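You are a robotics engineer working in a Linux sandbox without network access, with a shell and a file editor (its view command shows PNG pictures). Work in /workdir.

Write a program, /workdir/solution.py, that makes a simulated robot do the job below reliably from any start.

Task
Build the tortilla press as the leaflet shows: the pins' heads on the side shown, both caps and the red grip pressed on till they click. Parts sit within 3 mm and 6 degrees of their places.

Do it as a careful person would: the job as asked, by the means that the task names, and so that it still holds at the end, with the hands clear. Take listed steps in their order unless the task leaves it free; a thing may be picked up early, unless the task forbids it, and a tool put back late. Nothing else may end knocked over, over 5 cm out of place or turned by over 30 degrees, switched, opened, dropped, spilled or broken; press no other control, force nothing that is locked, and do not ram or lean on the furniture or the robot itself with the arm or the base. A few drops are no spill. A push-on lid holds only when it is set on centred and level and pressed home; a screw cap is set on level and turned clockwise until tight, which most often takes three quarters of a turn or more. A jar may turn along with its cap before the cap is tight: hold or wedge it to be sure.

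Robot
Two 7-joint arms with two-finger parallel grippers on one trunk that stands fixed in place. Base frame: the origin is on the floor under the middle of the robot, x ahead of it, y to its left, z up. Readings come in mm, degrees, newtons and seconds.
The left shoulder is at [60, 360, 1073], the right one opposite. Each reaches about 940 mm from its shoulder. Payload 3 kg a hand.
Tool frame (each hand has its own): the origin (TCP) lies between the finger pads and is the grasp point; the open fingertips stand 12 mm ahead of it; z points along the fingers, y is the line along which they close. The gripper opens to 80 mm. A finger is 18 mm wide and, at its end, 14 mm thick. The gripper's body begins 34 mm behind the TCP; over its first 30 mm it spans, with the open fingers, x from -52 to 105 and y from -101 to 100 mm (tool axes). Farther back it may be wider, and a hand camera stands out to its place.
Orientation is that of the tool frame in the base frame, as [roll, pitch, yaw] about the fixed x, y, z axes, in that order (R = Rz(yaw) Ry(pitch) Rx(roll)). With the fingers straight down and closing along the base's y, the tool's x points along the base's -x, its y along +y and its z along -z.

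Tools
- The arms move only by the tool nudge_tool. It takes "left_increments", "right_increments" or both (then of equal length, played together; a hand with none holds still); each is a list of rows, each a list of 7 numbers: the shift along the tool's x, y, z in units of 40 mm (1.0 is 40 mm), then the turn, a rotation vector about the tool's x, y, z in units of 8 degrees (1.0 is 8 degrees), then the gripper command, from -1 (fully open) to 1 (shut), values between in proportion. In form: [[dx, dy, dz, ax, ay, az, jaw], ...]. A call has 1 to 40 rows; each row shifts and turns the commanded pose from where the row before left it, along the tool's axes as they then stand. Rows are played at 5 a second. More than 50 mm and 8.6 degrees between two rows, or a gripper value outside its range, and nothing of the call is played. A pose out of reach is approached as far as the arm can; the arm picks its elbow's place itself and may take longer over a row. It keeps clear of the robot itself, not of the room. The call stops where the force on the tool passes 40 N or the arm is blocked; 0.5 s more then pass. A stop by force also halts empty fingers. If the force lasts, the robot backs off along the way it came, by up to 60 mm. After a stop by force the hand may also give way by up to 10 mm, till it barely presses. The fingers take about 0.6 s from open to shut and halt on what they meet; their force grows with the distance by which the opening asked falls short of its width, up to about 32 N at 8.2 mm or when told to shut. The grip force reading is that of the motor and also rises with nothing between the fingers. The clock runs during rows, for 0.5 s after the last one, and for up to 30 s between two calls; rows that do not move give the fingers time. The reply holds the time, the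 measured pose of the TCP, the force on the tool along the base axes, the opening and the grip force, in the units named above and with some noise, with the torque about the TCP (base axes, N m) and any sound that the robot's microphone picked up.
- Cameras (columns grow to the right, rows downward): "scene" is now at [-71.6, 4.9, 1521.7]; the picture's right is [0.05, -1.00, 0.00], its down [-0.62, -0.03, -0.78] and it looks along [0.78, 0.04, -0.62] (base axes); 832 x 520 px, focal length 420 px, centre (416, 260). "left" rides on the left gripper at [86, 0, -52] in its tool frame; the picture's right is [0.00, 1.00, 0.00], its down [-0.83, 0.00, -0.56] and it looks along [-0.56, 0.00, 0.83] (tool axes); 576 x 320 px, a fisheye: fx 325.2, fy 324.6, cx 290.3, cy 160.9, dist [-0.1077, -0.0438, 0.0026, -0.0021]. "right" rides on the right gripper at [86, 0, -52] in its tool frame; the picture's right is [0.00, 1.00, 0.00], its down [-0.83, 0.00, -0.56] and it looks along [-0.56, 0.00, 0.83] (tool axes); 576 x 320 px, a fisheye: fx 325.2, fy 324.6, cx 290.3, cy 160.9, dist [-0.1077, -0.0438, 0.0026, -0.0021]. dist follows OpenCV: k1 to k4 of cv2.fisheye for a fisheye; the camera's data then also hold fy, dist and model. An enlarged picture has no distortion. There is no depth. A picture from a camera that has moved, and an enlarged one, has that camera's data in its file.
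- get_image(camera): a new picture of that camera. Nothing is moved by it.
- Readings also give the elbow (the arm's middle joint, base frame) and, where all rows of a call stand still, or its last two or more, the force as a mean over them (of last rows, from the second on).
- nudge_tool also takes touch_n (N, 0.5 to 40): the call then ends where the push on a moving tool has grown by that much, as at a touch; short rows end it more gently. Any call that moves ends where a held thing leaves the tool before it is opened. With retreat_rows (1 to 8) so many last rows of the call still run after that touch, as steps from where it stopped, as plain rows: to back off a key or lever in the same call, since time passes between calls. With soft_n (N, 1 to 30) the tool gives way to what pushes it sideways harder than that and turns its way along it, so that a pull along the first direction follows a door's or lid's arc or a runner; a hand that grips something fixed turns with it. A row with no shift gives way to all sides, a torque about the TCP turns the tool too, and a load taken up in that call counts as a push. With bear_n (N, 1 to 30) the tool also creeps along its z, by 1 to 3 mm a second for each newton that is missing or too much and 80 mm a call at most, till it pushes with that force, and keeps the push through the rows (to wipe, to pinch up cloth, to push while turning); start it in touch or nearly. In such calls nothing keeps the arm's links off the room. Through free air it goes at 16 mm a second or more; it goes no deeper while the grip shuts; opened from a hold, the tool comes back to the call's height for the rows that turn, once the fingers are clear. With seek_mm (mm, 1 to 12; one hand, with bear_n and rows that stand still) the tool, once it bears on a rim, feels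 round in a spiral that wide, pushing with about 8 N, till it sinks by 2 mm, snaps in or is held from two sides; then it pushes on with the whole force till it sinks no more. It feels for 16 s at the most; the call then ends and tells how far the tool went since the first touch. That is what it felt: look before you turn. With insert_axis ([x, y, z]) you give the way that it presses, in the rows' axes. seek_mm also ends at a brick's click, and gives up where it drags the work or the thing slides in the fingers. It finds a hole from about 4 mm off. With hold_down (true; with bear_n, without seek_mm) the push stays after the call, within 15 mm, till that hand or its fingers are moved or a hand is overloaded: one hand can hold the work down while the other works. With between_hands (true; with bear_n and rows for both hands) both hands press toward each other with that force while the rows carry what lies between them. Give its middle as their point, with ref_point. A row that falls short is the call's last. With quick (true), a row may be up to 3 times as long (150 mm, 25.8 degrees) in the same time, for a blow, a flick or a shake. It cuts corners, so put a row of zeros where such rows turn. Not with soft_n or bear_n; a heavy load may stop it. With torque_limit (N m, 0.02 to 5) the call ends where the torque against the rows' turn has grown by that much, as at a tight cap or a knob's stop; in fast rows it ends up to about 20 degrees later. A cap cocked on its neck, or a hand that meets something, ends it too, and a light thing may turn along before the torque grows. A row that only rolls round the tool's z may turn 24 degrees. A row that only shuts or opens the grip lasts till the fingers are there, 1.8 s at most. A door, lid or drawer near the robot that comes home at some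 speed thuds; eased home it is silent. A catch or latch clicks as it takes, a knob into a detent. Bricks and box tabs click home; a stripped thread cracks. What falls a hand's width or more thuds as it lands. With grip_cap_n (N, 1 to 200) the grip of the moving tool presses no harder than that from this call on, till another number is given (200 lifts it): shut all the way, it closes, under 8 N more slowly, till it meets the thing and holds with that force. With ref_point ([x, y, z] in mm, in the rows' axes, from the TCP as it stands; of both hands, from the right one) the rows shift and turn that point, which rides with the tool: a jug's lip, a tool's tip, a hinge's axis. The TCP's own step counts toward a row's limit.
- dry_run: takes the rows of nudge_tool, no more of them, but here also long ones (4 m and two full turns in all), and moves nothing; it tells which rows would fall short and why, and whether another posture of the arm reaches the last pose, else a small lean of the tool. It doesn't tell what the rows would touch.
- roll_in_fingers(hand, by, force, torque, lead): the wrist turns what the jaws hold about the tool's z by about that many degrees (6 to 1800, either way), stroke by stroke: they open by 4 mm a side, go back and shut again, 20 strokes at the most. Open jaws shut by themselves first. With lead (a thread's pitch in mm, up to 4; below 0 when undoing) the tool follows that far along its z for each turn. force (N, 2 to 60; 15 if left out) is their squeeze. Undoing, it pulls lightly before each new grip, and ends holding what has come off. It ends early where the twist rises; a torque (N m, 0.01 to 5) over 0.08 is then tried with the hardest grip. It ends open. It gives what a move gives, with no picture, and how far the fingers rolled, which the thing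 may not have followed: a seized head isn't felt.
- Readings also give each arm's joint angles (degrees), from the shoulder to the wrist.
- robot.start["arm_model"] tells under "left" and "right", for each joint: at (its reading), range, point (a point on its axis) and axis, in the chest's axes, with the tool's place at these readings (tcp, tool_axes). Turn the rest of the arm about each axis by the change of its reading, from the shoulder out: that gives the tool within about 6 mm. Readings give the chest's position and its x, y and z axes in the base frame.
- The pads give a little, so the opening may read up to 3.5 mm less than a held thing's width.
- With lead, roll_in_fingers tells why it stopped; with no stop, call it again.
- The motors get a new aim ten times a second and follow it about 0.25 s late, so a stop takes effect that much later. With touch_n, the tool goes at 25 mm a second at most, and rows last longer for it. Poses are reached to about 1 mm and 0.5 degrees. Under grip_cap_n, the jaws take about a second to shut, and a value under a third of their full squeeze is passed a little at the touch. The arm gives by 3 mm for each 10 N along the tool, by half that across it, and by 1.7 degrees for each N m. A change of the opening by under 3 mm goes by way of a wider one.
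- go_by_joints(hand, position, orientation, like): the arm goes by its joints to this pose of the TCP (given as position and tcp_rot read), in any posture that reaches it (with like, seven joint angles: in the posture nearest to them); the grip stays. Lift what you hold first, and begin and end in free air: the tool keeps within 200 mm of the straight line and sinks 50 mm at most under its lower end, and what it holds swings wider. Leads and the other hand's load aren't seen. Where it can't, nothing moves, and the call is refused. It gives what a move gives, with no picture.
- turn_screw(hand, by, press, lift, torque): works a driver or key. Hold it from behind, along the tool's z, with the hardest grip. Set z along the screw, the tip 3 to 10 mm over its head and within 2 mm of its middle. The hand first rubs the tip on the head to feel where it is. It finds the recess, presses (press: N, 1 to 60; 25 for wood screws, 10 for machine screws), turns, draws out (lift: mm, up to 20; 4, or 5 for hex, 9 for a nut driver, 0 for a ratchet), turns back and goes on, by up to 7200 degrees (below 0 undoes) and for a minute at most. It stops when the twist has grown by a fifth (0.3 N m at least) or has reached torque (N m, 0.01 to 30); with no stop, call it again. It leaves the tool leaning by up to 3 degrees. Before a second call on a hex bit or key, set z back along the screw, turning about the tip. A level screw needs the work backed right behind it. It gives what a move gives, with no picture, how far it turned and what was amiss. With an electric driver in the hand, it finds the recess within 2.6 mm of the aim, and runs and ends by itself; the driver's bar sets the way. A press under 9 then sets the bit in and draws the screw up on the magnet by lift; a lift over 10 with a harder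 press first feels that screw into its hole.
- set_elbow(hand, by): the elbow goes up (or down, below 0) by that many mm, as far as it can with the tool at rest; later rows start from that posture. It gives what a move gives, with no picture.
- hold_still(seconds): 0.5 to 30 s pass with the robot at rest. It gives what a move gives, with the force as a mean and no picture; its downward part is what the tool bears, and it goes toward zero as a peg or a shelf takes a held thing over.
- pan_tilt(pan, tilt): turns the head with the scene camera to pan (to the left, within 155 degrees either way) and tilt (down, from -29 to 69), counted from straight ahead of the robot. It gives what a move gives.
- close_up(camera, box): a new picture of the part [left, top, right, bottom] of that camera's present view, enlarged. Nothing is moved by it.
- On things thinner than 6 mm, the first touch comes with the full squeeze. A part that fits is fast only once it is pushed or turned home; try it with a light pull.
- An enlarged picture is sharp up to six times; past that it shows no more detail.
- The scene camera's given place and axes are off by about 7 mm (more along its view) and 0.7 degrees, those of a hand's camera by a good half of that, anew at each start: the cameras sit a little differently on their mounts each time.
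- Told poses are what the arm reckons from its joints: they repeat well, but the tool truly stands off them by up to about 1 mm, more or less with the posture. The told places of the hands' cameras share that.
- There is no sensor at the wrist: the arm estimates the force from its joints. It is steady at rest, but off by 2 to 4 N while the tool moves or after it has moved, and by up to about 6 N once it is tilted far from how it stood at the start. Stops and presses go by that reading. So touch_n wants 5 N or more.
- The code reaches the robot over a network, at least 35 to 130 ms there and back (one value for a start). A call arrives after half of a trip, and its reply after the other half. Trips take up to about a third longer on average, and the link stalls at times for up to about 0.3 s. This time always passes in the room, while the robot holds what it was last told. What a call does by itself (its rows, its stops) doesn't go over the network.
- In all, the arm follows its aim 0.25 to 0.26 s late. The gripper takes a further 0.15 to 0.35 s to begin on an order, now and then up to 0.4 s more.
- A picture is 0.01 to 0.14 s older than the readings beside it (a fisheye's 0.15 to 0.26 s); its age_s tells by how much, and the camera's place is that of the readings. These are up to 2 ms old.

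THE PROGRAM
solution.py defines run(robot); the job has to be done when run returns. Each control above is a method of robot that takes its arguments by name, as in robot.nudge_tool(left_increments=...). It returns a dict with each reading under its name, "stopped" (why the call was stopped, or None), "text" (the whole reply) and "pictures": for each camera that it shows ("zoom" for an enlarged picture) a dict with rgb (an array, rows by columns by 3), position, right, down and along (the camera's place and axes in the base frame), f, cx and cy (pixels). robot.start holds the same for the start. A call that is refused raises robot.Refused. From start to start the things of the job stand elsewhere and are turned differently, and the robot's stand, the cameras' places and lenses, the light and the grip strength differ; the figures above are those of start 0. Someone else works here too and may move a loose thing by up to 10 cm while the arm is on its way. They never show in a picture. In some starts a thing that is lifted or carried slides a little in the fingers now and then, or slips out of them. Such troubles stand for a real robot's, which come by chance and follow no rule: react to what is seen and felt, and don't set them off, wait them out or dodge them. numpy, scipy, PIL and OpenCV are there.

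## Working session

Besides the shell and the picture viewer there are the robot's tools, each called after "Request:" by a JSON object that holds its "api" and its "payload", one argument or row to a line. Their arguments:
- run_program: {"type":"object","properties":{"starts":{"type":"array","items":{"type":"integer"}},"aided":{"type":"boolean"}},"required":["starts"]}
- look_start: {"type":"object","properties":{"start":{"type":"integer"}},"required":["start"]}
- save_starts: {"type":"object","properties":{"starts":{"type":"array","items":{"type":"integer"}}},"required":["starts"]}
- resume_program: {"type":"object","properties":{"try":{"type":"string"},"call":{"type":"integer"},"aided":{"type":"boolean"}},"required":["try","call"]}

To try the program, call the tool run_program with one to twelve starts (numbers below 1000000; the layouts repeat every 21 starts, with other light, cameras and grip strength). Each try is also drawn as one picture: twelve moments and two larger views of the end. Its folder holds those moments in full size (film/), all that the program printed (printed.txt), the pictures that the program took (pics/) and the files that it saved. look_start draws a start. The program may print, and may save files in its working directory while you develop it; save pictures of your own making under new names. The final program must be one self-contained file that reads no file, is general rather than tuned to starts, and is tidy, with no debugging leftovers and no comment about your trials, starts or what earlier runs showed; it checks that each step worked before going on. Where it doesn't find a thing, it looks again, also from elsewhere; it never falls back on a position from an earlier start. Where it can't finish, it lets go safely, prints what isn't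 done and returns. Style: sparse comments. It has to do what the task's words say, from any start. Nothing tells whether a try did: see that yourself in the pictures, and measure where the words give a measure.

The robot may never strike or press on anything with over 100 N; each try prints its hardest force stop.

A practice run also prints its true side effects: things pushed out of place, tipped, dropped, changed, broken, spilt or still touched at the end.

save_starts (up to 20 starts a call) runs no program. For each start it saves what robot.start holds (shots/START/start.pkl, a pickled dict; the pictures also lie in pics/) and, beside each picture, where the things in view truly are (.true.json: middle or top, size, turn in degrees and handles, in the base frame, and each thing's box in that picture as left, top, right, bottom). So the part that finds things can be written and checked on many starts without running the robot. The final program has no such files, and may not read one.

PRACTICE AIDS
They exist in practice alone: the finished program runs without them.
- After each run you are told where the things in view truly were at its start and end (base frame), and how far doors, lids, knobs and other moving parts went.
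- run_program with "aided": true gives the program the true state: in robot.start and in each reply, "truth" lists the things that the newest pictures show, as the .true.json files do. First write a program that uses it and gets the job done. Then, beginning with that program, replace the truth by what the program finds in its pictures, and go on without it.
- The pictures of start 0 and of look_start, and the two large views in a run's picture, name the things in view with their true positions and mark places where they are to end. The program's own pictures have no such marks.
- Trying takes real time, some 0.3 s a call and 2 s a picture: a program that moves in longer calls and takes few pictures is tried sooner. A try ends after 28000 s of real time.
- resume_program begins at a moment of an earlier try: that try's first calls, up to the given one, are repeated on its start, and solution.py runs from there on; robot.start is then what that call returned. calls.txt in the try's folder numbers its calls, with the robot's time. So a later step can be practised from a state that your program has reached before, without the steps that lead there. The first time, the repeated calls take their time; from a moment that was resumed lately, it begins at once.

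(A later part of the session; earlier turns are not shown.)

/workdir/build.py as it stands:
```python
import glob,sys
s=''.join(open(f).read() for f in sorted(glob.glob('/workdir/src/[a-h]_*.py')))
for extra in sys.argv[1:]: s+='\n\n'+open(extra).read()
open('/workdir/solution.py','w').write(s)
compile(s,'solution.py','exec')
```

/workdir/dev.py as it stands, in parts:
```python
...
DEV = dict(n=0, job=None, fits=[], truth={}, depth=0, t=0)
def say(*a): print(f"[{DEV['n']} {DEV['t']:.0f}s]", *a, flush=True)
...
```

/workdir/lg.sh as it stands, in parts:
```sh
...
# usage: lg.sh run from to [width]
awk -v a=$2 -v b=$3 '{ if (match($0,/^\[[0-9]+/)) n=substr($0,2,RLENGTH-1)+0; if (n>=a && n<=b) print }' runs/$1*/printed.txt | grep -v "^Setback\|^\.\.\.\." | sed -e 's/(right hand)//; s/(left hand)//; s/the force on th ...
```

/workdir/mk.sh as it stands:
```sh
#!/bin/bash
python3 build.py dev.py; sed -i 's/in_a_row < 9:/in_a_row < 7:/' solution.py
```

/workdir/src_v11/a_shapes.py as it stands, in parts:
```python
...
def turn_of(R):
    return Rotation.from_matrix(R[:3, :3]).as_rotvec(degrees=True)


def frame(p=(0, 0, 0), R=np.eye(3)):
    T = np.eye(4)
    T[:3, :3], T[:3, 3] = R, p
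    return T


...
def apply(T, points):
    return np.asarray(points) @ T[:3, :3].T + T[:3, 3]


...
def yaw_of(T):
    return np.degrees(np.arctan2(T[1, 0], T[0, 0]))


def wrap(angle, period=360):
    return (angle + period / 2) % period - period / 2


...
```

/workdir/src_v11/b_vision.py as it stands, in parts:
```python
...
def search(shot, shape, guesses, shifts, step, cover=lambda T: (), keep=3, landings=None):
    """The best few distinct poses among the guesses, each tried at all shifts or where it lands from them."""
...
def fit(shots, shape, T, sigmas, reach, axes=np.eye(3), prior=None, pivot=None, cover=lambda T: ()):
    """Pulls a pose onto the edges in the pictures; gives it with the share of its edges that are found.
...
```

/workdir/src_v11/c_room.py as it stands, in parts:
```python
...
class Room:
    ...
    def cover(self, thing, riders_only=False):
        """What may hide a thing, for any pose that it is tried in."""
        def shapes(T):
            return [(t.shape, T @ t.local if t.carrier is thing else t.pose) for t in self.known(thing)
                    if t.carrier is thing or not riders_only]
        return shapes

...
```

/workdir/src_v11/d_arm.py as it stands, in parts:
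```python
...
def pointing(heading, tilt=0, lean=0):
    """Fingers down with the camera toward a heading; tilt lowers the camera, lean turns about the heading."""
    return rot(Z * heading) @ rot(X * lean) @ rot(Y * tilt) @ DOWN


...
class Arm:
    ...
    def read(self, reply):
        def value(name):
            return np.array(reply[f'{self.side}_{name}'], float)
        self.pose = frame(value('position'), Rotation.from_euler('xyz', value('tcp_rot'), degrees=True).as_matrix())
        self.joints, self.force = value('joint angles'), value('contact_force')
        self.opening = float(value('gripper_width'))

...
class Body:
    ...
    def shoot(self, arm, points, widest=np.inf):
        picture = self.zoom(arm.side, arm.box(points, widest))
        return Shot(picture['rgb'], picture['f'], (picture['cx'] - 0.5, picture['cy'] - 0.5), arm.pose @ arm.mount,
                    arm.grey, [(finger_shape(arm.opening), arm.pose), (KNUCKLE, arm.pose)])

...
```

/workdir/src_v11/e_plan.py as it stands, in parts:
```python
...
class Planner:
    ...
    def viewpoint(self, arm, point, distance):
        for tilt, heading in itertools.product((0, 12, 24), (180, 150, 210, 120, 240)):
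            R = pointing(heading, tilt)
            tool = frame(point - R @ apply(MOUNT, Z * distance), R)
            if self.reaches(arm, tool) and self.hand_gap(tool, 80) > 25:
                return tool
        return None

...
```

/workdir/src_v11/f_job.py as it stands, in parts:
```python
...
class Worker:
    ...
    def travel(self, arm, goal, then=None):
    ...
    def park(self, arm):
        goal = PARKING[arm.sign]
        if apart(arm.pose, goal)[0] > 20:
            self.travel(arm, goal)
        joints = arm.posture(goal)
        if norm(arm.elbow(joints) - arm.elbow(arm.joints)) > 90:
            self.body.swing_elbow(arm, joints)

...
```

```bash
cd /workdir && cat src/d_arm.py
```

```text
# ---------------------------------------------------------------- the arms and cameras

MOUNT = frame((86.1, 0, -51.6), rot(Y * -34.208) @ rot(Z * 90))
DOWN = np.diag([1.0, -1, -1])


def hull_points(x0, x1, y0, y1, z0, z1, step, padding):
    points = grid(*[np.linspace(a, b, int(np.ceil((b - a) / step)) + 1) for a, b in ((x0, x1), (y0, y1), (z0, z1))])
    points = points[((points == points.min(0)) | (points == points.max(0))).any(1)]
    return np.c_[points, np.full(len(points), padding)]


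# Boxes round the hand in the tool frame, each with a spacing for points on it and the room that these are to keep.
HAND_BOXES = [(-22, 22, -101, 101, -60, -34, 9, 2), (-32, 32, -101, 101, -100, -60, 16, 4),
              (-52, -30, -17, 17, -90, -34, 9, 2), (74, 111, -14, 14, -85, -48, 9, 4),
              (32, 74, -9, 9, -110, -68, 12, 3), (-50, 50, -50, 50, -280, -100, 30, 8)]
FINGER_BOXES = [(-9, 9, 0, 14, -6, 9, 4, 0.7), (-6, 6, 0, 13, 11, 12, 4, 0.7),
                (-10, 10, 10, 21, -14, -13, 5, 1), (-10, 10, 13, 27, -33, -21, 6, 1)]
PALM, FINGER = (np.vstack([hull_points(*box) for box in boxes]) for boxes in (HAND_BOXES, FINGER_BOXES))
HAND, KNUCKLE = (Shape([Solid(rect(*box[:4]), 2, *box[4:6]) for box in HAND_BOXES[:n]], step=50) for n in (6, 1))


def hand_points(opening):
    finger = FINGER + [0, opening / 2, 0, 0]
    return np.vstack([PALM, finger, finger * [1, -1, 1, 1]])


def pointing(heading, tilt=0, lean=0):
    """Fingers down with the camera toward a heading; tilt lowers the camera, lean turns about the heading."""
    return rot(Z * heading) @ rot(X * lean) @ rot(Y * tilt) @ DOWN


HEAD_POSES = [(7, 36), (0, 40), (13, 33)]
PARKING = {1: frame((400, 480, 1270), pointing(130)), -1: frame((400, -275, 1270), pointing(230))}


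class Arm:
    """One arm: its readings, its kinematics and its camera."""

    def __init__(self, side, start):
        self.side, self.sign = side, 1 if side == 'left' else -1
        model, chest = start['arm_model'][side], frame(start['chest position'], np.array(start['chest axes']).T)
        self.zero, self.limits = np.array(model['at']), np.array(model['range'])
        self.hubs, self.axes = apply(chest, model['point']), unit(np.array(model['axis']) @ chest[:3, :3].T)
        self.tool = chest @ frame(model['tcp'], Rotation.from_matrix(np.array(model['tool_axes']).T).as_matrix())
        self.roll_sense = np.sign(self.axes[6] @ self.tool[:3, 2])
        self.lens = start['pictures'][side]
        self.mount, self.grey = MOUNT, grey_of(self.lens['rgb'])
        self.size = np.array(self.lens['rgb'].shape[1::-1])
        self.asked, self.load, self.width = 80, None, None
        self.read(start)

    def read(self, reply):
        def value(name):
            return np.array(reply[f'{self.side}_{name}'], float)
        self.pose = frame(value('position'), Rotation.from_euler('xyz', value('tcp_rot'), degrees=True).as_matrix())
        self.joints, self.force = value('joint angles'), value('contact_force')
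        self.opening = float(value('gripper_width'))

    def forward(self, joints):
        turns = rot(self.axes * (joints - self.zero)[:, None])
        R, p, axes, hubs = np.eye(3), np.zeros(3), np.zeros((7, 3)), np.zeros((7, 3))
        for i in range(7):
            axes[i], hubs[i] = R @ self.axes[i], R @ self.hubs[i] + p
            R = R @ turns[i]
            p = hubs[i] - R @ self.hubs[i]
        return frame(p, R) @ self.tool, axes, hubs

    def correction(self, joints, goal, swivel=None):
        """The least change of the joints toward a pose, and how far off it is; swivel is for the third joint."""
        T, axes, hubs = self.forward(joints)
        pull, twist = (0, 0) if swivel is None else (50, np.radians(swivel - joints[2]))
        error = np.r_[goal[:3, 3] - T[:3, 3], 200 * np.radians(turn_of(goal @ inv(T))), pull * twist]
        J = np.vstack([np.cross(axes, T[:3, 3] - hubs).T, 200 * axes.T, pull * np.eye(7)[2]])
        step = np.degrees(np.linalg.solve(J.T @ J + 20 * np.eye(7), J.T @ error))
        return step * min(1, 25 / (abs(step).max() + 1e-9)), norm(error)

    def spare(self, joints):
        return np.minimum(joints - self.limits[:, 0], self.limits[:, 1] - joints).min()

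    def posture(self, goal, inward=0):
        """Joint angles for a pose, with the elbow up or swung inward by some degrees; None if it is out of reach."""
        out = goal[:3, 3] - self.hubs[0]
        if norm(out) > 920:
            return None
        joints = np.array([-self.sign * np.degrees(np.arctan2(out[1], out[0])), 25, 0, 80, 0, 90, 0])
        joints[6] = self.roll_sense * turn_of(inv(self.forward(joints)[0]) @ goal)[2]
        for _ in range(16):
            step, error = self.correction(joints, goal, -inward)
            if error < 1:
                joints[6] = wrap(joints[6] - self.limits[6].mean()) + self.limits[6].mean()
                return joints if self.spare(joints) > 9 and joints[3] > 36 else None
            joints = joints + step
            joints[3] = max(joints[3], 30)
        return None

    def track(self, joints, path):
        """The postures that the arm takes along a path."""
        postures = []
        for T in path:
            for _ in range(3):
                joints = joints + self.correction(joints, T)[0]
            postures.append(joints)
        return postures

    def elbow(self, joints):
        return self.forward(joints)[2][3]

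    def links(self, joints):
        """Balls round the elbow and the forearm."""
        _, axes, hubs = self.forward(joints)
        along = hubs[4] + np.outer(np.linspace(0, 1, 6), axes[4] * (axes[4] @ (hubs[3] - hubs[4])))
        return np.c_[np.vstack([along, hubs[3] + 55 * axes[3], hubs[3] - 55 * axes[3]]), np.full(8, 60)]

    def leg(self, start, end, stride, like=None):
        """Poses along a straight line; a long roll goes the way round that the wrist allows in the end posture."""
        tip = swing(start[:3, 2], end[:3, 2])
        roll = turn_of(start[:3, :3].T @ rot(-tip) @ end[:3, :3])[2]
        like = self.posture(end) if like is None and abs(roll) > 20 else like
        if like is not None:
            a = self.posture(start) if apart(start, self.pose)[1] > 5 else None
            wanted = self.roll_sense * (like - (self.joints if a is None else a))[6]
            roll = wanted + wrap(roll - wanted)
        shift = end[:3, 3] - start[:3, 3]
        n = int(max(1, np.ceil(max(norm(shift) / stride, np.hypot(norm(tip), roll) / 7))))
        shares = np.cumsum([0.4] + [1] * n + [0.4]) / (n + 0.8) if n > 2 else np.arange(1, n + 1) / n
        return [frame(start[:3, 3] + s * shift, rot(s * tip) @ start[:3, :3] @ rot(Z * s * roll)) for s in shares]

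    def rows(self, poses):
        steps = [inv(a) @ b for a, b in zip([self.pose] + poses, poses)]
        return [[*map(float, s[:3, 3] / 40), *map(float, turn_of(s) / 8), 1 - self.asked / 40] for s in steps]

    def pixels(self, points):
        """Where points lie in the fisheye picture."""
        lens, q = self.lens, apply(inv(self.pose @ self.mount), points)
        angle = np.minimum(np.arctan2(norm(q[:, :2], axis=1), q[:, 2]), 1.1)
        radius = angle * (1 + sum(k * angle ** (2 * i + 2) for i, k in enumerate(lens['dist'])))
        return unit(q[:, :2]) * radius[:, None] * [lens['f'], lens['fy']] + [lens['cx'], lens['cy']]

    def sees(self, point):
        return np.all(abs(self.pixels([point]) - self.size / 2) < self.size / 2)

    def box(self, points, widest):
        """The part of the picture that holds these points."""
        pixels = self.pixels(points)
        lo, hi = np.clip(pixels.min(0) - 6, 0, self.size), np.clip(pixels.max(0) + 6, 0, self.size)
        half = np.minimum(np.clip((hi - lo).max(), 90, widest), self.size) / 2
        middle = np.clip((lo + hi) / 2, half, self.size - half)
        return [int(v) for v in np.r_[middle - half, middle + half]]


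class Body:
    """The calls to the robot."""

    def __init__(self, robot):
        self.robot = robot
        self.left, self.right = self.arms = [Arm(side, robot.start) for side in ('left', 'right')]
        self.scene, self.scene_error, self.clicks = robot.start['pictures']['scene'], np.eye(4), 0

    def other(self, arm):
        return self.left if arm is self.right else self.right

    def call(self, name, **arguments):
        try:
            reply = getattr(self.robot, name)(**arguments)
        except self.robot.Refused as refusal:
            raise Setback(f'{name} was refused: {refusal}') from None
        if 'left_position' in reply:
            for arm in self.arms:
                arm.read(reply)
        heard = reply['text'].partition('heard:')[2].partition('\n')[0]
        self.clicks += ('snap' in heard or 'click' in heard) - ('pop' in heard)
        return reply

    def play(self, paths, pause=0, **options):
        """Plays a path for each arm given; tells why it was stopped, if it was."""
        length = max(map(len, paths.values())) + pause
        rows = {arm: arm.rows(path + (path[-1:] or [arm.pose]) * (length - len(path))) for arm, path in paths.items()}
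        for first in range(0, length, 40):
            chunk = {f'{arm.side}_increments': rows[arm][first:first + 40] for arm in rows}
            if stopped := self.call('nudge_tool', **chunk, **options)['stopped']:
                return stopped
        return None

    def follow(self, arm, path):
        stopped = self.play({arm: path}, 1)
        distance, angle = apart(arm.pose, path[-1])
        if stopped or distance > 12 or angle > 4:
            raise Setback(f'the {arm.side} hand did not get to its place ({stopped})')

    def go(self, arm, goal, stride=25):
        self.follow(arm, arm.leg(arm.pose, goal, stride))

    def trim(self, arm, goal, within=0.6):
        for _ in range(3):
            if np.all(np.array(apart(arm.pose, goal)) < (within, 0.7 * within)):
                break
            self.go(arm, goal, 10)

    def feel(self, arm, goal, force=8, stride=5):
        """Goes straight toward a pose and stops at a touch; tells whether it touched."""
        return bool(self.play({arm: arm.leg(arm.pose, goal, stride)}, touch_n=force))

    def swing_elbow(self, arm, joints):
        """Takes another posture with the hand in the same pose, if there is a way."""
        turn = Rotation.from_matrix(arm.pose[:3, :3]).as_euler('xyz', degrees=True)
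        with contextlib.suppress(Setback):
            self.call('go_by_joints', hand=arm.side, position=arm.pose[:3, 3].tolist(), orientation=turn.tolist(),
                      like=joints.tolist())

    def set_jaws(self, arm, opening):
        arm.asked = float(opening)
        self.play({arm: []}, 3)

    def shut(self, arm, opening=0):
        """Closes the fingers gently, then squeezes."""
        arm.asked = float(opening)
        self.play({arm: []}, 1, grip_cap_n=12)
        self.play({arm: []}, 3, grip_cap_n=200)

    def zoom(self, camera, box):
        return self.call('close_up', camera=camera, box=box)['pictures']['zoom']

    def shoot(self, arm, points, widest=np.inf):
        picture = self.zoom(arm.side, arm.box(points, widest))
        return Shot(picture['rgb'], picture['f'], (picture['cx'] - 0.5, picture['cy'] - 0.5), arm.pose @ arm.mount,
                    arm.grey, [(finger_shape(arm.opening), arm.pose), (KNUCKLE, arm.pose)])

    def shoot_scene(self, points):
        whole, size = self.scene, np.array(self.scene['rgb'].shape[1::-1])
        q = apply(inv(camera_pose(whole) @ self.scene_error), points)
        pixels = whole['f'] * q[:, :2] / q[:, 2:] + [whole['cx'], whole['cy']]
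        half = size * np.clip(((np.ptp(pixels, axis=0) + 8) / size).max(), 1 / 6, 1) / 2
        middle = np.clip((pixels.min(0) + pixels.max(0)) / 2, half, size - half)
        picture = self.zoom('scene', [int(v) for v in np.r_[middle - half, middle + half]])
        hands = [(shape, arm.pose) for arm in self.arms for shape in (HAND, finger_shape(arm.opening))]
        return Shot(picture['rgb'], picture['f'], (picture['cx'] - 0.5, picture['cy'] - 0.5),
                    camera_pose(picture) @ self.scene_error, grey_of(whole['rgb']), hands)

    def calibrate(self, arm):
        """Finds how the camera sits on the hand from where it sees the finger pads."""
        best = 0
        for opening in (80, 68, 56):
            if opening != arm.asked:
                self.set_jaws(arm, opening)
            fingers = finger_shape(arm.opening)
            shot = self.shoot(arm, apply(arm.pose, grid([-14, 14], [-1, 1], [-6, 12]) * [1, arm.opening / 2 + 22, 1]))
            shot.pose, shot.screen = MOUNT, []
            (_, T), = search(shot, fingers, [np.eye(4)], grid(*[spread(11, 1)] * 3), 1)
            T, support = fit([shot], fingers, T, (4, 4, 4, 0.4, 0.3, 0.4), 1, prior=np.eye(4))
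            if support > best:
                best, arm.mount = support, inv(T) @ MOUNT
            if best > 0.75:
                break

    def panorama(self, ahead):
        """The scene picture with enlarged tiles set in along the counter."""
        self.scene = whole = self.call('get_image', camera='scene')['pictures']['scene']
        height, width = whole['rgb'].shape[:2]
        rgb = cv2.resize(whole['rgb'], None, fx=3, fy=3, interpolation=cv2.INTER_CUBIC).astype(np.float32)
        f, centre, pose = 3 * whole['f'], 3 * np.array([whole['cx'], whole['cy']]) - 0.5, camera_pose(whole)
        for left, y in ((24, 650), (264, 100), (504, -400)):
            q = apply(inv(pose), [ahead, y, COUNTER_HEIGHT + 20])
            top = int(np.clip(whole['cy'] + whole['f'] * q[1] / q[2] - 85, 0, height - 170))
            tile = self.zoom('scene', [left, top, left + 272, top + 170])
            scale = f / tile['f']
            warp = np.c_[scale * np.eye(2), centre - scale * (np.array([tile['cx'], tile['cy']]) - 0.5)]
            fade = np.pad(np.ones(np.array(tile['rgb'].shape[:2]) - 40, np.float32), 20, 'linear_ramp')
            fade, tile = (cv2.warpAffine(image, warp, (3 * width, 3 * height)) for image in (fade, tile['rgb']))
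            gain = np.median((rgb[fade > 0.99][::9] + 1) / (tile[fade > 0.99][::9] + 1.0), 0)
            rgb += fade[..., None] * (tile * gain.astype(np.float32) - rgb)
        return Shot(np.clip(rgb, 0, 255).astype(np.uint8), f, centre, pose @ self.scene_error, grey_of(whole['rgb']))
```

```bash
cd /workdir && python3 - <<'E'
import glob,re,os
import numpy as np
rows=[]
for f in sorted(glob.glob('runs/0[345][0-9]*/printed.txt')):
    L=open(f).read().split('\n')
    name=f.split('/')[1]
    if name<'036': continue
    out=[];top=None;on=False
    for i,l in enumerate(L):
        if 'slide_in' in l: on='plate' in l
        if 'let_go' in l or 'SETBACK' in l: on=False
        if on and 'in base' in l:
            m=re.search(r'err \[(.*?)\].*base err \[(.*?)\]',l)
            if m: pe,be=[np.array(x.split(),float) for x in m.groups()]
        m=re.search(r"nudge +(\d+) \{'touch_n': 8\} \w \[(.*?)\] F\[(.*?)\](.*)",l)
        if on and m and (m[1]!='40' or 'stopped' in m[4]):
            p=np.array(m[2].split(),float); out.append((p[2]-980,'stopped' in m[4],(be-pe)))
    if out: print(name,' '.join(f"{z:.0f}{'T' if s else ''}" for z,s,_ in out[:10]),'| rel',out[0][2].round(1))
E
```

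```text
039_start78 2T | rel [0.5 0.3 1. ]
039_start79 2 | rel [ 0.2 -0.1  0.7]
039_start80 47T 22T 76T 47T 29T 4T | rel [0.8 0.7 1.1]
039_start81 2T | rel [ 0.7 -0.3  0.6]
039_start82 10T 5T 74T 46T 2T | rel [0.4 0.1 0.2]
039_start84 45T 1 | rel [ 1.2 -0.6  2.8]
039_start85 10T 5 | rel [ 0.8 -0.7  1.1]
039_start86 2T | rel [-0.6  0.5  0.5]
039_start87 12T 35T 1T | rel [-0.1  0.7  0.8]
039_start88 13T 4 | rel [-0.1 -1.3  1.5]
039_start89 2T | rel [1.1 0.  2. ]
039_start90 3 | rel [0.8 0.3 0.2]
040_start100 2T | rel [1.3 0.9 0.7]
040_start101 18T 32T 2T | rel [-0.2 -1.3  0.4]
040_start102 3T | rel [0.9 0.  0.6]
040_start91 3 | rel [ 1.6 -1.   1.4]
040_start92 4 | rel [-0.2 -0.1  1. ]
040_start93 45T 4 | rel [ 0.7 -0.5  0.9]
040_start94 30T 29T 76T 3T | rel [0.3 0.1 0.7]
040_start95 3T | rel [-0.2  0.5  0.7]
040_start96 2T | rel [ 0.2 -0.5  1.7]
040_start97 4 | rel [-0.9  0.1  2.2]
040_start98 3 | rel [0.7 0.4 1.1]
040_start99 11T 16T 75T 34T 3T | rel [ 1.1 -0.2  0.6]
042_start1 53T 47T 4 | rel [1.6 0.1 2.4]
042_start107 2T | rel [0.6 0.7 1.4]
042_start3 11T 37T 74T 45T 2T | rel [ 0.8 -0.1  0.4]
042_start4 4 | rel [ 0.2 -0.4  1.6]
042_start6 4T | rel [0.9 0.4 0.9]
043_start10 3 | rel [-0.3  1.4 -0.1]
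043_start2 3T | rel [0.  0.2 0.4]
043_start5 4T | rel [-0.2  0.7  0.8]
043_start8 48T 5 | rel [1.  1.1 0.8]
043_start9 3T | rel [0.5 0.2 0.7]
044_start1 48T 64T 5 | rel [1.4 0.7 2.4]
044_start107 2T | rel [0.6 0.7 1.9]
044_start11 3T | rel [ 1.1 -0.2  1.2]
044_start12 3 | rel [ 0.3 -0.5  1.4]
044_start3 2T | rel [ 0.2 -1.4  0.5]
044_start4 3T | rel [-0.4 -0.1  1. ]
045_start13 48T 5T | rel [-0.1  0.6 -0.4]
045_start14 4 | rel [0.7 0.3 1.1]
045_start15 49T 49T 47T 47T 48T 45T 48T 49T 49T 48T | rel [-2.9 -0.7  0.6]
045_start7 1 | rel [-0.2 -0.2  0.7]
046_start15 44T 48T 48T 49T 49T 48T 3T | rel [-4.1 -0.3  1. ]
046_start16 11T 35T 4T | rel [-0.1  0.2  0.4]
046_start17 5 | rel [-0.5 -0.5  1.3]
047_start0 2T | rel [-1.  -0.8  1.3]
047_start15 48T 40T 46T 46T 46T 47T 2 | rel [-3.4 -0.1  1.9]
047_start19 24T 23T 76T 3T | rel [ 0.7 -0.2  1.9]
047_start2 2T | rel [-0.3  0.5  0.9]
047_start5 3T | rel [0.3 0.7 2.1]
047_start8 3 | rel [1.  1.2 1.3]
053_start123 62T 3T 78T 36T 27T 3T 77T 78T 3T 77T | rel [ 2.1  2.  -0.9]
053_start129 2T | rel [ 0.  -1.1  1.8]
053_start134 2 | rel [-0.3  0.   0.4]
```

```bash
cd /workdir && for r in 039_start82 039_start85 039_start87 039_start88 040_start99 040_start101 042_start3 046_start16 047_start19; do echo $r; awk '/slide_in left plate/{on=1} /let_go/{if(on)exit} on' runs/$r/printed.txt | grep "nudge\|in base" | sed -e 's/the force on the tool changed.*/TOUCH/; s/  */ /g; s/{.touch_n.: \([0-9]*\)}/t\1/; s/(left hand)//' | cut -c1-150 | head -7; done
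```

```text
039_start82
[28 48s] in base [ 0.3 0.8 96.4] r[-0.3 0.1 0.2] err [-0.1 0.8 0.9] yaw -0 tilt 0 | base err [0.3 0.9 1.1] yaw -0 tilt 0
[32 61s] nudge 40 t8 l [ 755.8 24. 1007.6] F[ 1.1 0. -4.6] w32.0 
[33 64s] nudge 21 t8 l [755.6 24.8 990.4] F[ 1.1 0.1 -4.3] w32.0 stopped in row 14 : TOUCH
[38 70s] in base [ 0.6 0.2 93.9] r[ 0. 0.2 -0. ] err [0.2 0.1 0.4] yaw -0 tilt 0 | base err [0.3 0.9 1.1] yaw -0 tilt 0
[42 82s] nudge 40 t8 l [ 755.8 24.8 1008.7] F[ 2.1 -1. -2.4] w32.0 
[43 86s] nudge 21 t8 l [755.4 24.6 985.2] F[ 2.5 -0.8 -6.1] w32.0 stopped in row 17 : TOUCH
[48 91s] in base [-0.1 0.2 93.5] r[ 0.1 -0.4 -0.1] err [ 0.2 1.1 -0. ] yaw -0 tilt 0 | base err [0.3 0.9 1.1] yaw -0 tilt 0
039_start85
[28 46s] in base [ 1.8 0. 94.3] r[-0. 0. 0.5] err [-0.7 -0.5 0.6] yaw 0 tilt 0 | base err [ 0.3 -0.5 2. ] yaw -0 tilt 0
[29 48s] nudge 2 l [ 733.4 -77.5 1071.1] F[ 0.2 1.2 -9.2] w31.9 
[30 49s] nudge 2 l [ 735. -77.2 1070.2] F[ 0.9 1.6 -7.9] w31.9 
[34 50s] in base [-0.1 -0.2 86.5] r[-0. 0.1 -0. ] err [-0.5 0.2 0.9] yaw 1 tilt 0 | base err [ 0.3 -0.5 2. ] yaw -0 tilt 0
[35 60s] nudge 40 t8 l [ 732.1 -77.2 1012.9] F[ 3.3 -0.6 -6. ] w31.9 
[36 64s] nudge 21 t8 l [731.9 -76.7 989.8] F[ 4.4 0.5 -5.5] w31.9 stopped in row 17 : TOUCH
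[41 69s] in base [-0.3 -0.7 94.2] r[-0. 0.1 0. ] err [-0.7 -0.3 0.6] yaw 1 tilt 0 | base err [ 0.3 -0.5 2. ] yaw -0 tilt 0
039_start87
[28 49s] in base [ 0.6 0.2 92.8] r[0.2 0.4 0. ] err [ 0.3 -0.5 0.4] yaw 0 tilt 0 | base err [0.2 0.2 1.2] yaw 0 tilt 0
[30 60s] nudge 40 t8 l [ 784.7 82.7 1007.1] F[ 0.3 0.6 -2.9] w32.0 
[31 62s] nudge 21 t8 l [784.3 83.2 992. ] F[ 0.5 -0.1 -5.8] w32.0 stopped in row 12 : TOUCH
[36 68s] in base [-0.2 0. 94.8] r[ 0.2 -0. -0. ] err [0.3 0.3 0.4] yaw 0 tilt 0 | base err [0.2 0.2 1.2] yaw 0 tilt 0
[38 78s] nudge 40 t8 l [ 784.2 82.3 1015.3] F[-0.1 1.5 -4.6] w32.0 stopped in row 39 : TOUCH
[43 83s] in base [-0.3 -0.3 94.7] r[ 0.2 -0.2 0.5] err [ 0.1 -0. 0.3] yaw 1 tilt 0 | base err [0.2 0.2 1.2] yaw 0 tilt 0
[49 98s] nudge 40 t8 l [ 786.2 82.2 1006.8] F[ 0.5 -0.4 -4.3] w32.0 
039_start88
[28 48s] in base [-0.4 0.1 94.1] r[-0.1 0.3 -0.1] err [0.1 0.2 0.6] yaw -0 tilt 1 | base err [ 0. -1.1 2.1] yaw -0 tilt 0
[32 61s] nudge 40 t8 l [ 815.8 71.7 1011.6] F[-0.3 -0.5 -4. ] w32.0 
[33 65s] nudge 21 t8 l [815. 72.2 992.6] F[ 0.6 -0.8 -4.2] w32.0 stopped in row 15 : TOUCH
[38 70s] in base [-0.8 -0. 94.3] r[0.2 0.1 0.3] err [-0.4 -1. 0.7] yaw -1 tilt 0 | base err [ 0. -1.1 2.1] yaw -0 tilt 0
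[40 81s] nudge 40 t8 l [ 815.5 71.4 1011.3] F[ 0.9 -0.3 -4.9] w32.0 
[41 86s] nudge 21 t8 l [815. 71.5 984.2] F[ 4.9 -0.9 -0.6] w32.0 
040_start99
[31 47s] in base [-0.4 -0.2 95. ] r[-0.1 0.2 -0.1] err [-0.4 1.2 1. ] yaw -0 tilt 0 | base err [0.7 1. 1.6] yaw -0 tilt 0
[33 57s] nudge 40 t8 l [ 743.5 22.2 1009. ] F[-1.6 -1.5 -6.2] w32.0 
[34 60s] nudge 21 t8 l [743.3 22.2 991.1] F[-0.2 -1.3 -4.5] w32.0 stopped in row 13 : TOUCH
[39 66s] in base [-0.3 0.4 93.6] r[-0. 0.1 -0. ] err [-0.3 0.8 0.6] yaw -0 tilt 0 | base err [0.7 1. 1.6] yaw -0 tilt 0
[42 77s] nudge 40 t8 l [ 746.2 22. 1008. ] F[-1.1 0.1 -5.2] w32.0 
[43 79s] nudge 21 t8 l [746.4 21.4 996.3] F[-2.2 -0.4 -6.1] w32.0 stopped in row 11 : TOUCH
[48 84s] in base [-0.4 0. 93.6] r[ 0.1 -0.2 -0. ] err [0.4 1.3 0.6] yaw -0 tilt 0 | base err [0.7 1. 1.6] yaw -0 tilt 0
040_start101
[28 49s] in base [-0.4 -0.5 93.2] r[ 0.1 0.2 -0.4] err [0. 0.6 0.6] yaw 0 tilt 0 | base err [-0.2 -0.7 1. ] yaw -0 tilt 0
[30 60s] nudge 40 t8 l [ 798.6 135. 1006.9] F[-0.1 -0.3 -4.7] w32.0 
[31 62s] nudge 21 t8 l [798.8 134.9 997.6] F[ 0.2 0. -3.5] w32.0 stopped in row 8 : TOUCH
[36 67s] in base [ 0. 0.4 93.4] r[0.1 0.3 0.2] err [ 0.5 0.6 -0.2] yaw -0 tilt 0 | base err [-0.2 -0.7 1. ] yaw -0 tilt 0
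[39 78s] nudge 40 t8 l [ 798.6 135.1 1012.4] F[-0.5 0. -4.7] w32.0 stopped in row 38 : TOUCH
[44 83s] in base [ 0.3 -0. 94. ] r[ 0.2 -0.1 0.1] err [-0.4 0.1 0.4] yaw -0 tilt 0 | base err [-0.2 -0.7 1. ] yaw -0 tilt 0
[49 96s] nudge 40 t8 l [ 799.2 134.3 1007. ] F[-0.5 -0.2 -2.6] w32.0 
042_start3
[30 52s] in base [-0.1 0.7 95.1] r[ 0. -0. -0.2] err [-0.7 -0.6 1. ] yaw -0 tilt 0 | base err [ 0.1 -0.7 1.4] yaw 0 tilt 0
[34 65s] nudge 40 t8 l [ 783.9 82.4 1009.3] F[ 2.8 0.9 -3.4] w31.9 
[35 68s] nudge 21 t8 l [783.8 82. 990.8] F[ 2. -0.2 -4.9] w31.9 stopped in row 14 : TOUCH
[40 74s] in base [-0.6 0. 94.1] r[-0. 0. 0.4] err [-0.2 -0.2 -0. ] yaw 1 tilt 0 | base err [ 1.1 -0.7 1.4] yaw 0 tilt 0
[42 84s] nudge 40 t8 l [ 786.8 81.7 1017.3] F[-1. -0.7 -5.1] w31.9 stopped in row 37 : TOUCH
[47 89s] in base [ 0.4 0.4 93.4] r[-0. 0.3 -0.1] err [-0.1 0.1 0.3] yaw 0 tilt 0 | base err [ 0.1 -0.7 1.4] yaw 0 tilt 0
[54 100s] nudge 40 t8 l [ 785.9 81.2 1053.6] F[-0.3 1.4 -3. ] w31.9 stopped in row 14 : TOUCH
046_start16
047_start19
[28 51s] in base [ 0.2 -0.1 93.7] r[ 0.1 0. -0.1] err [-0.5 0.3 0.1] yaw 0 tilt 0 | base err [0.2 0.1 2. ] yaw -1 tilt 0
[30 62s] nudge 40 t8 l [ 755.5 23. 1009.3] F[ 2.3 -1.9 -4.6] w32.0 
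[31 64s] nudge 21 t8 l [ 755.4 23.1 1003.7] F[ 0.6 -1.3 -5.6] w32.0 stopped in row 6 : TOUCH
[36 69s] in base [-0.2 0.2 93.7] r[ 0.2 0.1 -0.1] err [ 0.1 -0.3 0.1] yaw 0 tilt 0 | base err [0.2 0.1 2. ] yaw -1 tilt 0
[39 81s] nudge 40 t8 l [ 758.1 24.4 1009.4] F[ 0.4 -1. -4.7] w32.0 
[40 82s] nudge 21 t8 l [ 758.1 24.1 1003.2] F[-1. -0.3 -4.2] w32.0 stopped in row 7 : TOUCH
[45 88s] in base [ 0.1 0.7 94.2] r[-0.1 -0.2 -0.3] err [0.3 0.2 0.6] yaw 0 tilt 0 | base err [0.2 0.1 2. ] yaw -1 tilt 0
```

```bash
cd /workdir && sed -n 1,207p src/b_vision.py | sed -n 60,207p
```

```text
    def scale(self, points):
        return self.f / max(np.median((points - self.pose[:3, 3]) @ self.pose[:3, 2]), 20)

    def sample(self, image, pixels):
        return cv2.remap(image, pixels.astype(np.float32), None, cv2.INTER_LINEAR, borderMode=cv2.BORDER_REPLICATE)

    def from_above(self, image, xs, ys, z):
        return self.sample(image, self.project(grid(xs, ys, [z])).reshape(len(xs), len(ys), 2))

    def hidden(self, points, cover):
        rays, hit = unit(self.pose[:3, 3] - points), np.zeros(len(points), bool)
        for shape, T in cover:
            near = ~hit & (norm(np.cross(apply(T, shape.centre) - points, rays), axis=1) < shape.radius)
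            if near.any():
                p, r = apply(inv(T), points[near]), rays[near] @ T[:3, :3]
                hit[near] = np.any([s.blocks(p, r) for s in shape.solids], 0)
        return hit

    def edges(self, shape, T, cover=(), most=900):
        """The edge points of a shape that this picture should show, their normals in it, and their weights."""
        rays = unit(apply(inv(T), self.pose[:3, 3]) - shape.points)
        a, b = (shape.face1 * rays).sum(1), (shape.face2 * rays).sum(1)
        outline = (a > 0) != (b > 0)
        shown = outline | ((shape.sharp | shape.drawn) & (np.minimum(a, b) > 0.12))
        index = np.flatnonzero(shown & self.inside(self.project(apply(T, shape.points))))
        sizes = np.bincount(shape.feature[index])
        # Small features get more than their share of the points: they tell one end from the other.
        share = 1.3 * most / np.sqrt(sizes[shape.feature[index]]) / max(np.sqrt(sizes).sum(), 1)
        index = index[np.diff(np.cumsum(np.minimum(share, 1)).astype(int), prepend=0) > 0]
        if len(shape.skin):
            index = index[~self.hidden(apply(T, shape.points[index]), [(shape, T), *self.screen, *cover])]
        points = apply(T, shape.points[index])
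        along = unit(self.project(points + 0.01 * shape.tangents[index] @ T[:3, :3].T) - self.project(points))
        return shape.points[index], along[:, ::-1] * [1, -1], np.where(outline | shape.drawn, 1, 0.4)[index]

    def steps(self, pixels, normals, reach):
        """Offsets and heights of the five strongest changes along each normal."""
        k = np.arange(-reach - 2, reach + 3)
        line = pixels[:, None] + k[:, None] * normals[:, None]
        sideways = (normals[:, ::-1] * [1, -1])[:, None]
        profile = np.mean([self.sample(self.smooth, line + o * sideways) for o in (-2, -1, 0, 1, 2)], 0)
        change = norm(profile[:, 2:] - profile[:, :-2], axis=-1)
        a, b, c = change[:, :-2], change[:, 1:-1], change[:, 2:]
        heights = np.where((b > a) & (b >= c), b, 0)
        offsets = k[2:-2] + 0.5 * (a - c) / np.minimum(a - 2 * b + c, -1e-6)
        best = np.argsort(-heights, 1)[:, :5]
        return np.take_along_axis(offsets, best, 1), np.take_along_axis(heights, best, 1)


class Matcher:
    """Scores many poses of a shape against the edges and colours in a part of a picture."""

    def __init__(self, shot, shape, around, reach, step):
        self.shot, self.shape = shot, shape
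        pixels = shot.project(cube(around, reach + shape.radius))
        self.origin = np.clip(pixels.min(0), 0, shot.size - 16).astype(int)
        end = np.clip(pixels.max(0), self.origin + 16, shot.size).astype(int)
        crop = shot.rgb[self.origin[1]:end[1], self.origin[0]:end[0]]
        zoom = min(1, 2.2 / (step * shot.scale(around[None])))
        self.size = np.maximum(np.round((end - self.origin) * zoom), 8).astype(int)
        self.zoom = self.size / (end - self.origin)
        small = cv2.resize(crop, tuple(map(int, self.size)), interpolation=cv2.INTER_AREA)
        maps = [(m + cv2.dilate(m, np.ones((3, 3)))) / 2 for m in edge_maps(small)]
        maps += [likeness(chroma(small) - shot.grey, colour) for colour in shape.inner]
        self.maps = np.pad(maps, ((0, 0), (1, 1), (1, 1)), constant_values=0.25)

    def lookup(self, layers, points, shifts):
        R, shot = self.shot.pose[:3, :3], self.shot
        q = ((points - shot.pose[:3, 3]) @ R).astype(np.float32) + (shifts @ R).astype(np.float32)[:, None]
        scale = shot.f / np.maximum(q[..., 2], 5)
        u, v = (np.clip((q[..., i] * scale + shot.centre[i] - self.origin[i] + 0.5) * self.zoom[i] + 1,
                        0, self.size[i] + 1).astype(int) for i in (0, 1))
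        return self.maps[layers, v, u]

    def scores(self, T, shifts, cover=()):
        shot, shape = self.shot, self.shape
        points, normals, weights = shot.edges(shape, T, cover, 160)
        if len(points) < 12:
            return np.zeros(len(shifts))
        layers = np.round(np.arctan2(normals[:, 1], normals[:, 0]) * 8 / np.pi).astype(int) % 8
        score = self.lookup(layers, apply(T, points), shifts) @ weights / weights.sum()
        tints = []
        for layer, (colour, cloud) in enumerate(shape.inner.items(), 8):
            rays = unit(apply(inv(T), shot.pose[:3, 3]) - cloud)
            covered = np.any([s.blocks(cloud, rays) & (s.colour != colour) for s in shape.solids], 0)
            cloud = apply(T, cloud[~covered])
            cloud = cloud[~shot.hidden(cloud, shot.screen + list(cover)) & shot.inside(shot.project(cloud))]
            if len(cloud) > 5:
                tints.append(self.lookup(layer, thinned(cloud, 30), shifts).mean(1))
        return score * (0.4 + 0.6 * np.minimum(np.mean(tints, 0) / 0.6, 1)) if tints else score


def search(shot, shape, guesses, shifts, step, cover=lambda T: (), keep=3, landings=None):
    """The best few distinct poses among the guesses, each tried at all shifts or where it lands from them."""
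    matcher = Matcher(shot, shape, apply(guesses[0], shape.centre), abs(shifts).max(), step)
    found = []
    for T in guesses:
        moves = landings(T) if landings else shifts
        scores = matcher.scores(T, moves, cover(T))
        found.append((scores.max(), shifted(T, moves[scores.argmax()])))
    best = []
    for score, T in sorted(found, key=lambda f: -f[0]):
        if len(best) < keep and all(np.max(np.divide(apart(T, B), (4 * step, 20))) > 1 for _, B in best):
            best.append((score, T))
    return best


def fit(shots, shape, T, sigmas, reach, axes=np.eye(3), prior=None, pivot=None, cover=lambda T: ()):
    """Pulls a pose onto the edges in the pictures; gives it with the share of its edges that are found.

    sigmas tell how far it may shift along and turn about the axes from the prior pose.
    """
    prior = T if prior is None else prior
    pivot = prior[:3, 3] if pivot is None else pivot
    both = np.kron(np.eye(2), axes)
    stiffness = both @ np.diag(np.array(sigmas, float) ** -2) @ both.T
    scales = [shot.scale(apply(T, shape.corners)) for shot in shots]
    for width in np.geomspace(max(reach, 0.8 / max(scales)), 0.8 / max(scales), 6):
        seen = []
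        for shot, scale in zip(shots, scales):
            points, normals, weights = shot.edges(shape, T, cover(T))
            if len(points) >= 12:
                pixels, blur = shot.project(apply(T, points)), max(0.8, width * scale)
                steps = shot.steps(pixels, normals, int(np.clip(2.5 * blur, 3, 60)))
                seen.append((shot, points, normals, weights, pixels, blur, max(1.3, 0.3 * scale), *steps))
        if not seen:
            return T, 0
        for _ in range(3):
            carried = T @ inv(prior)
            hub = apply(carried, pivot)
            H, g, shares = stiffness.copy(), -stiffness @ np.r_[hub - pivot, turn_of(carried)], []
            for shot, points, normals, weights, pixels, blur, tolerance, offsets, heights in seen:
                world, R = apply(T, points), shot.pose[:3, :3]
                now = shot.project(world)
                errors = offsets - ((now - pixels) * normals).sum(1)[:, None]
                merits = np.clip(heights / 0.2, 0, 1) * (heights > 0.03) * np.exp(-0.5 * (errors / blur) ** 2)
                error, merit = errors[np.arange(len(now)), merits.argmax(1)], merits.max(1)
                slope = np.c_[normals * shot.f, -((now - shot.centre) * normals).sum(1)] @ R.T
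                slope /= ((world - shot.pose[:3, 3]) @ R[:, 2])[:, None]
                J = np.c_[slope, np.radians(np.cross(world - hub, slope))]
                w = 0.3 * merit * weights / blur ** 2
                H, g = H + J.T @ (J * w[:, None]), g + J.T @ (w * error)
                hits = (np.clip(heights / 0.1, 0, 1) * (heights > 0.03) * (abs(errors) < tolerance)).max(1)
                shares.append((np.average(hits, weights=weights), min(weights.sum(), 60)))
            move = np.linalg.solve(H, g)
            T = shifted(turned(T, move[3:], hub), move[:3])
    found, counts = np.transpose(shares)
    return T, np.average(found, weights=counts)
```

```bash
cd /workdir && printf '\nplate\n' > dev.cfg && cat > hook.py <<'E'
_fl = Worker.first_look
def fl(self, attempt):
    _fl(self, attempt)
    base, arm = self.base, self.left
    far = base.pose
    def err(T):
        t = next(t for t in DEV['truth'] if t['name'].endswith('base'))
        return (apply(T, base.shape.centre) - t['centre']) - [0, 0, 1.2], round(float(wrap(yaw_of(T) - t['yaw'], 90)), 2)
    say('EXP far', *err(far))
    self.park(self.right)
    for name, point, dist in (('mid', (0, 0, 32), 170), ('mid2', (0, 0, 32), 150), ('low', (-109, 0, 50), 150), ('tall', (105, 0, 70), 160)):
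        goal = self.plan.viewpoint(arm, apply(far, point), dist)
        if goal is None:
            say('EXP', name, 'none'); continue
        self.travel(arm, goal)
        for widest in (np.inf,):
            shot = self.body.shoot(arm, apply(far, base.shape.corners), widest)
            T, s = fit([shot], base.shape, far, (4, 4, 2, 0.1, 0.1, 0.3), 5, far[:3, :3], cover=self.room.cover(base))
            say('EXP', name, *err(T), f'{s:.2f}', 'tool', (inv(far) @ arm.pose)[:3, 3], turn_of(arm.pose @ inv(frame(R=pointing(180)))))
Worker.first_look = fl
E
./mk.sh
```

```text
(no output)
```

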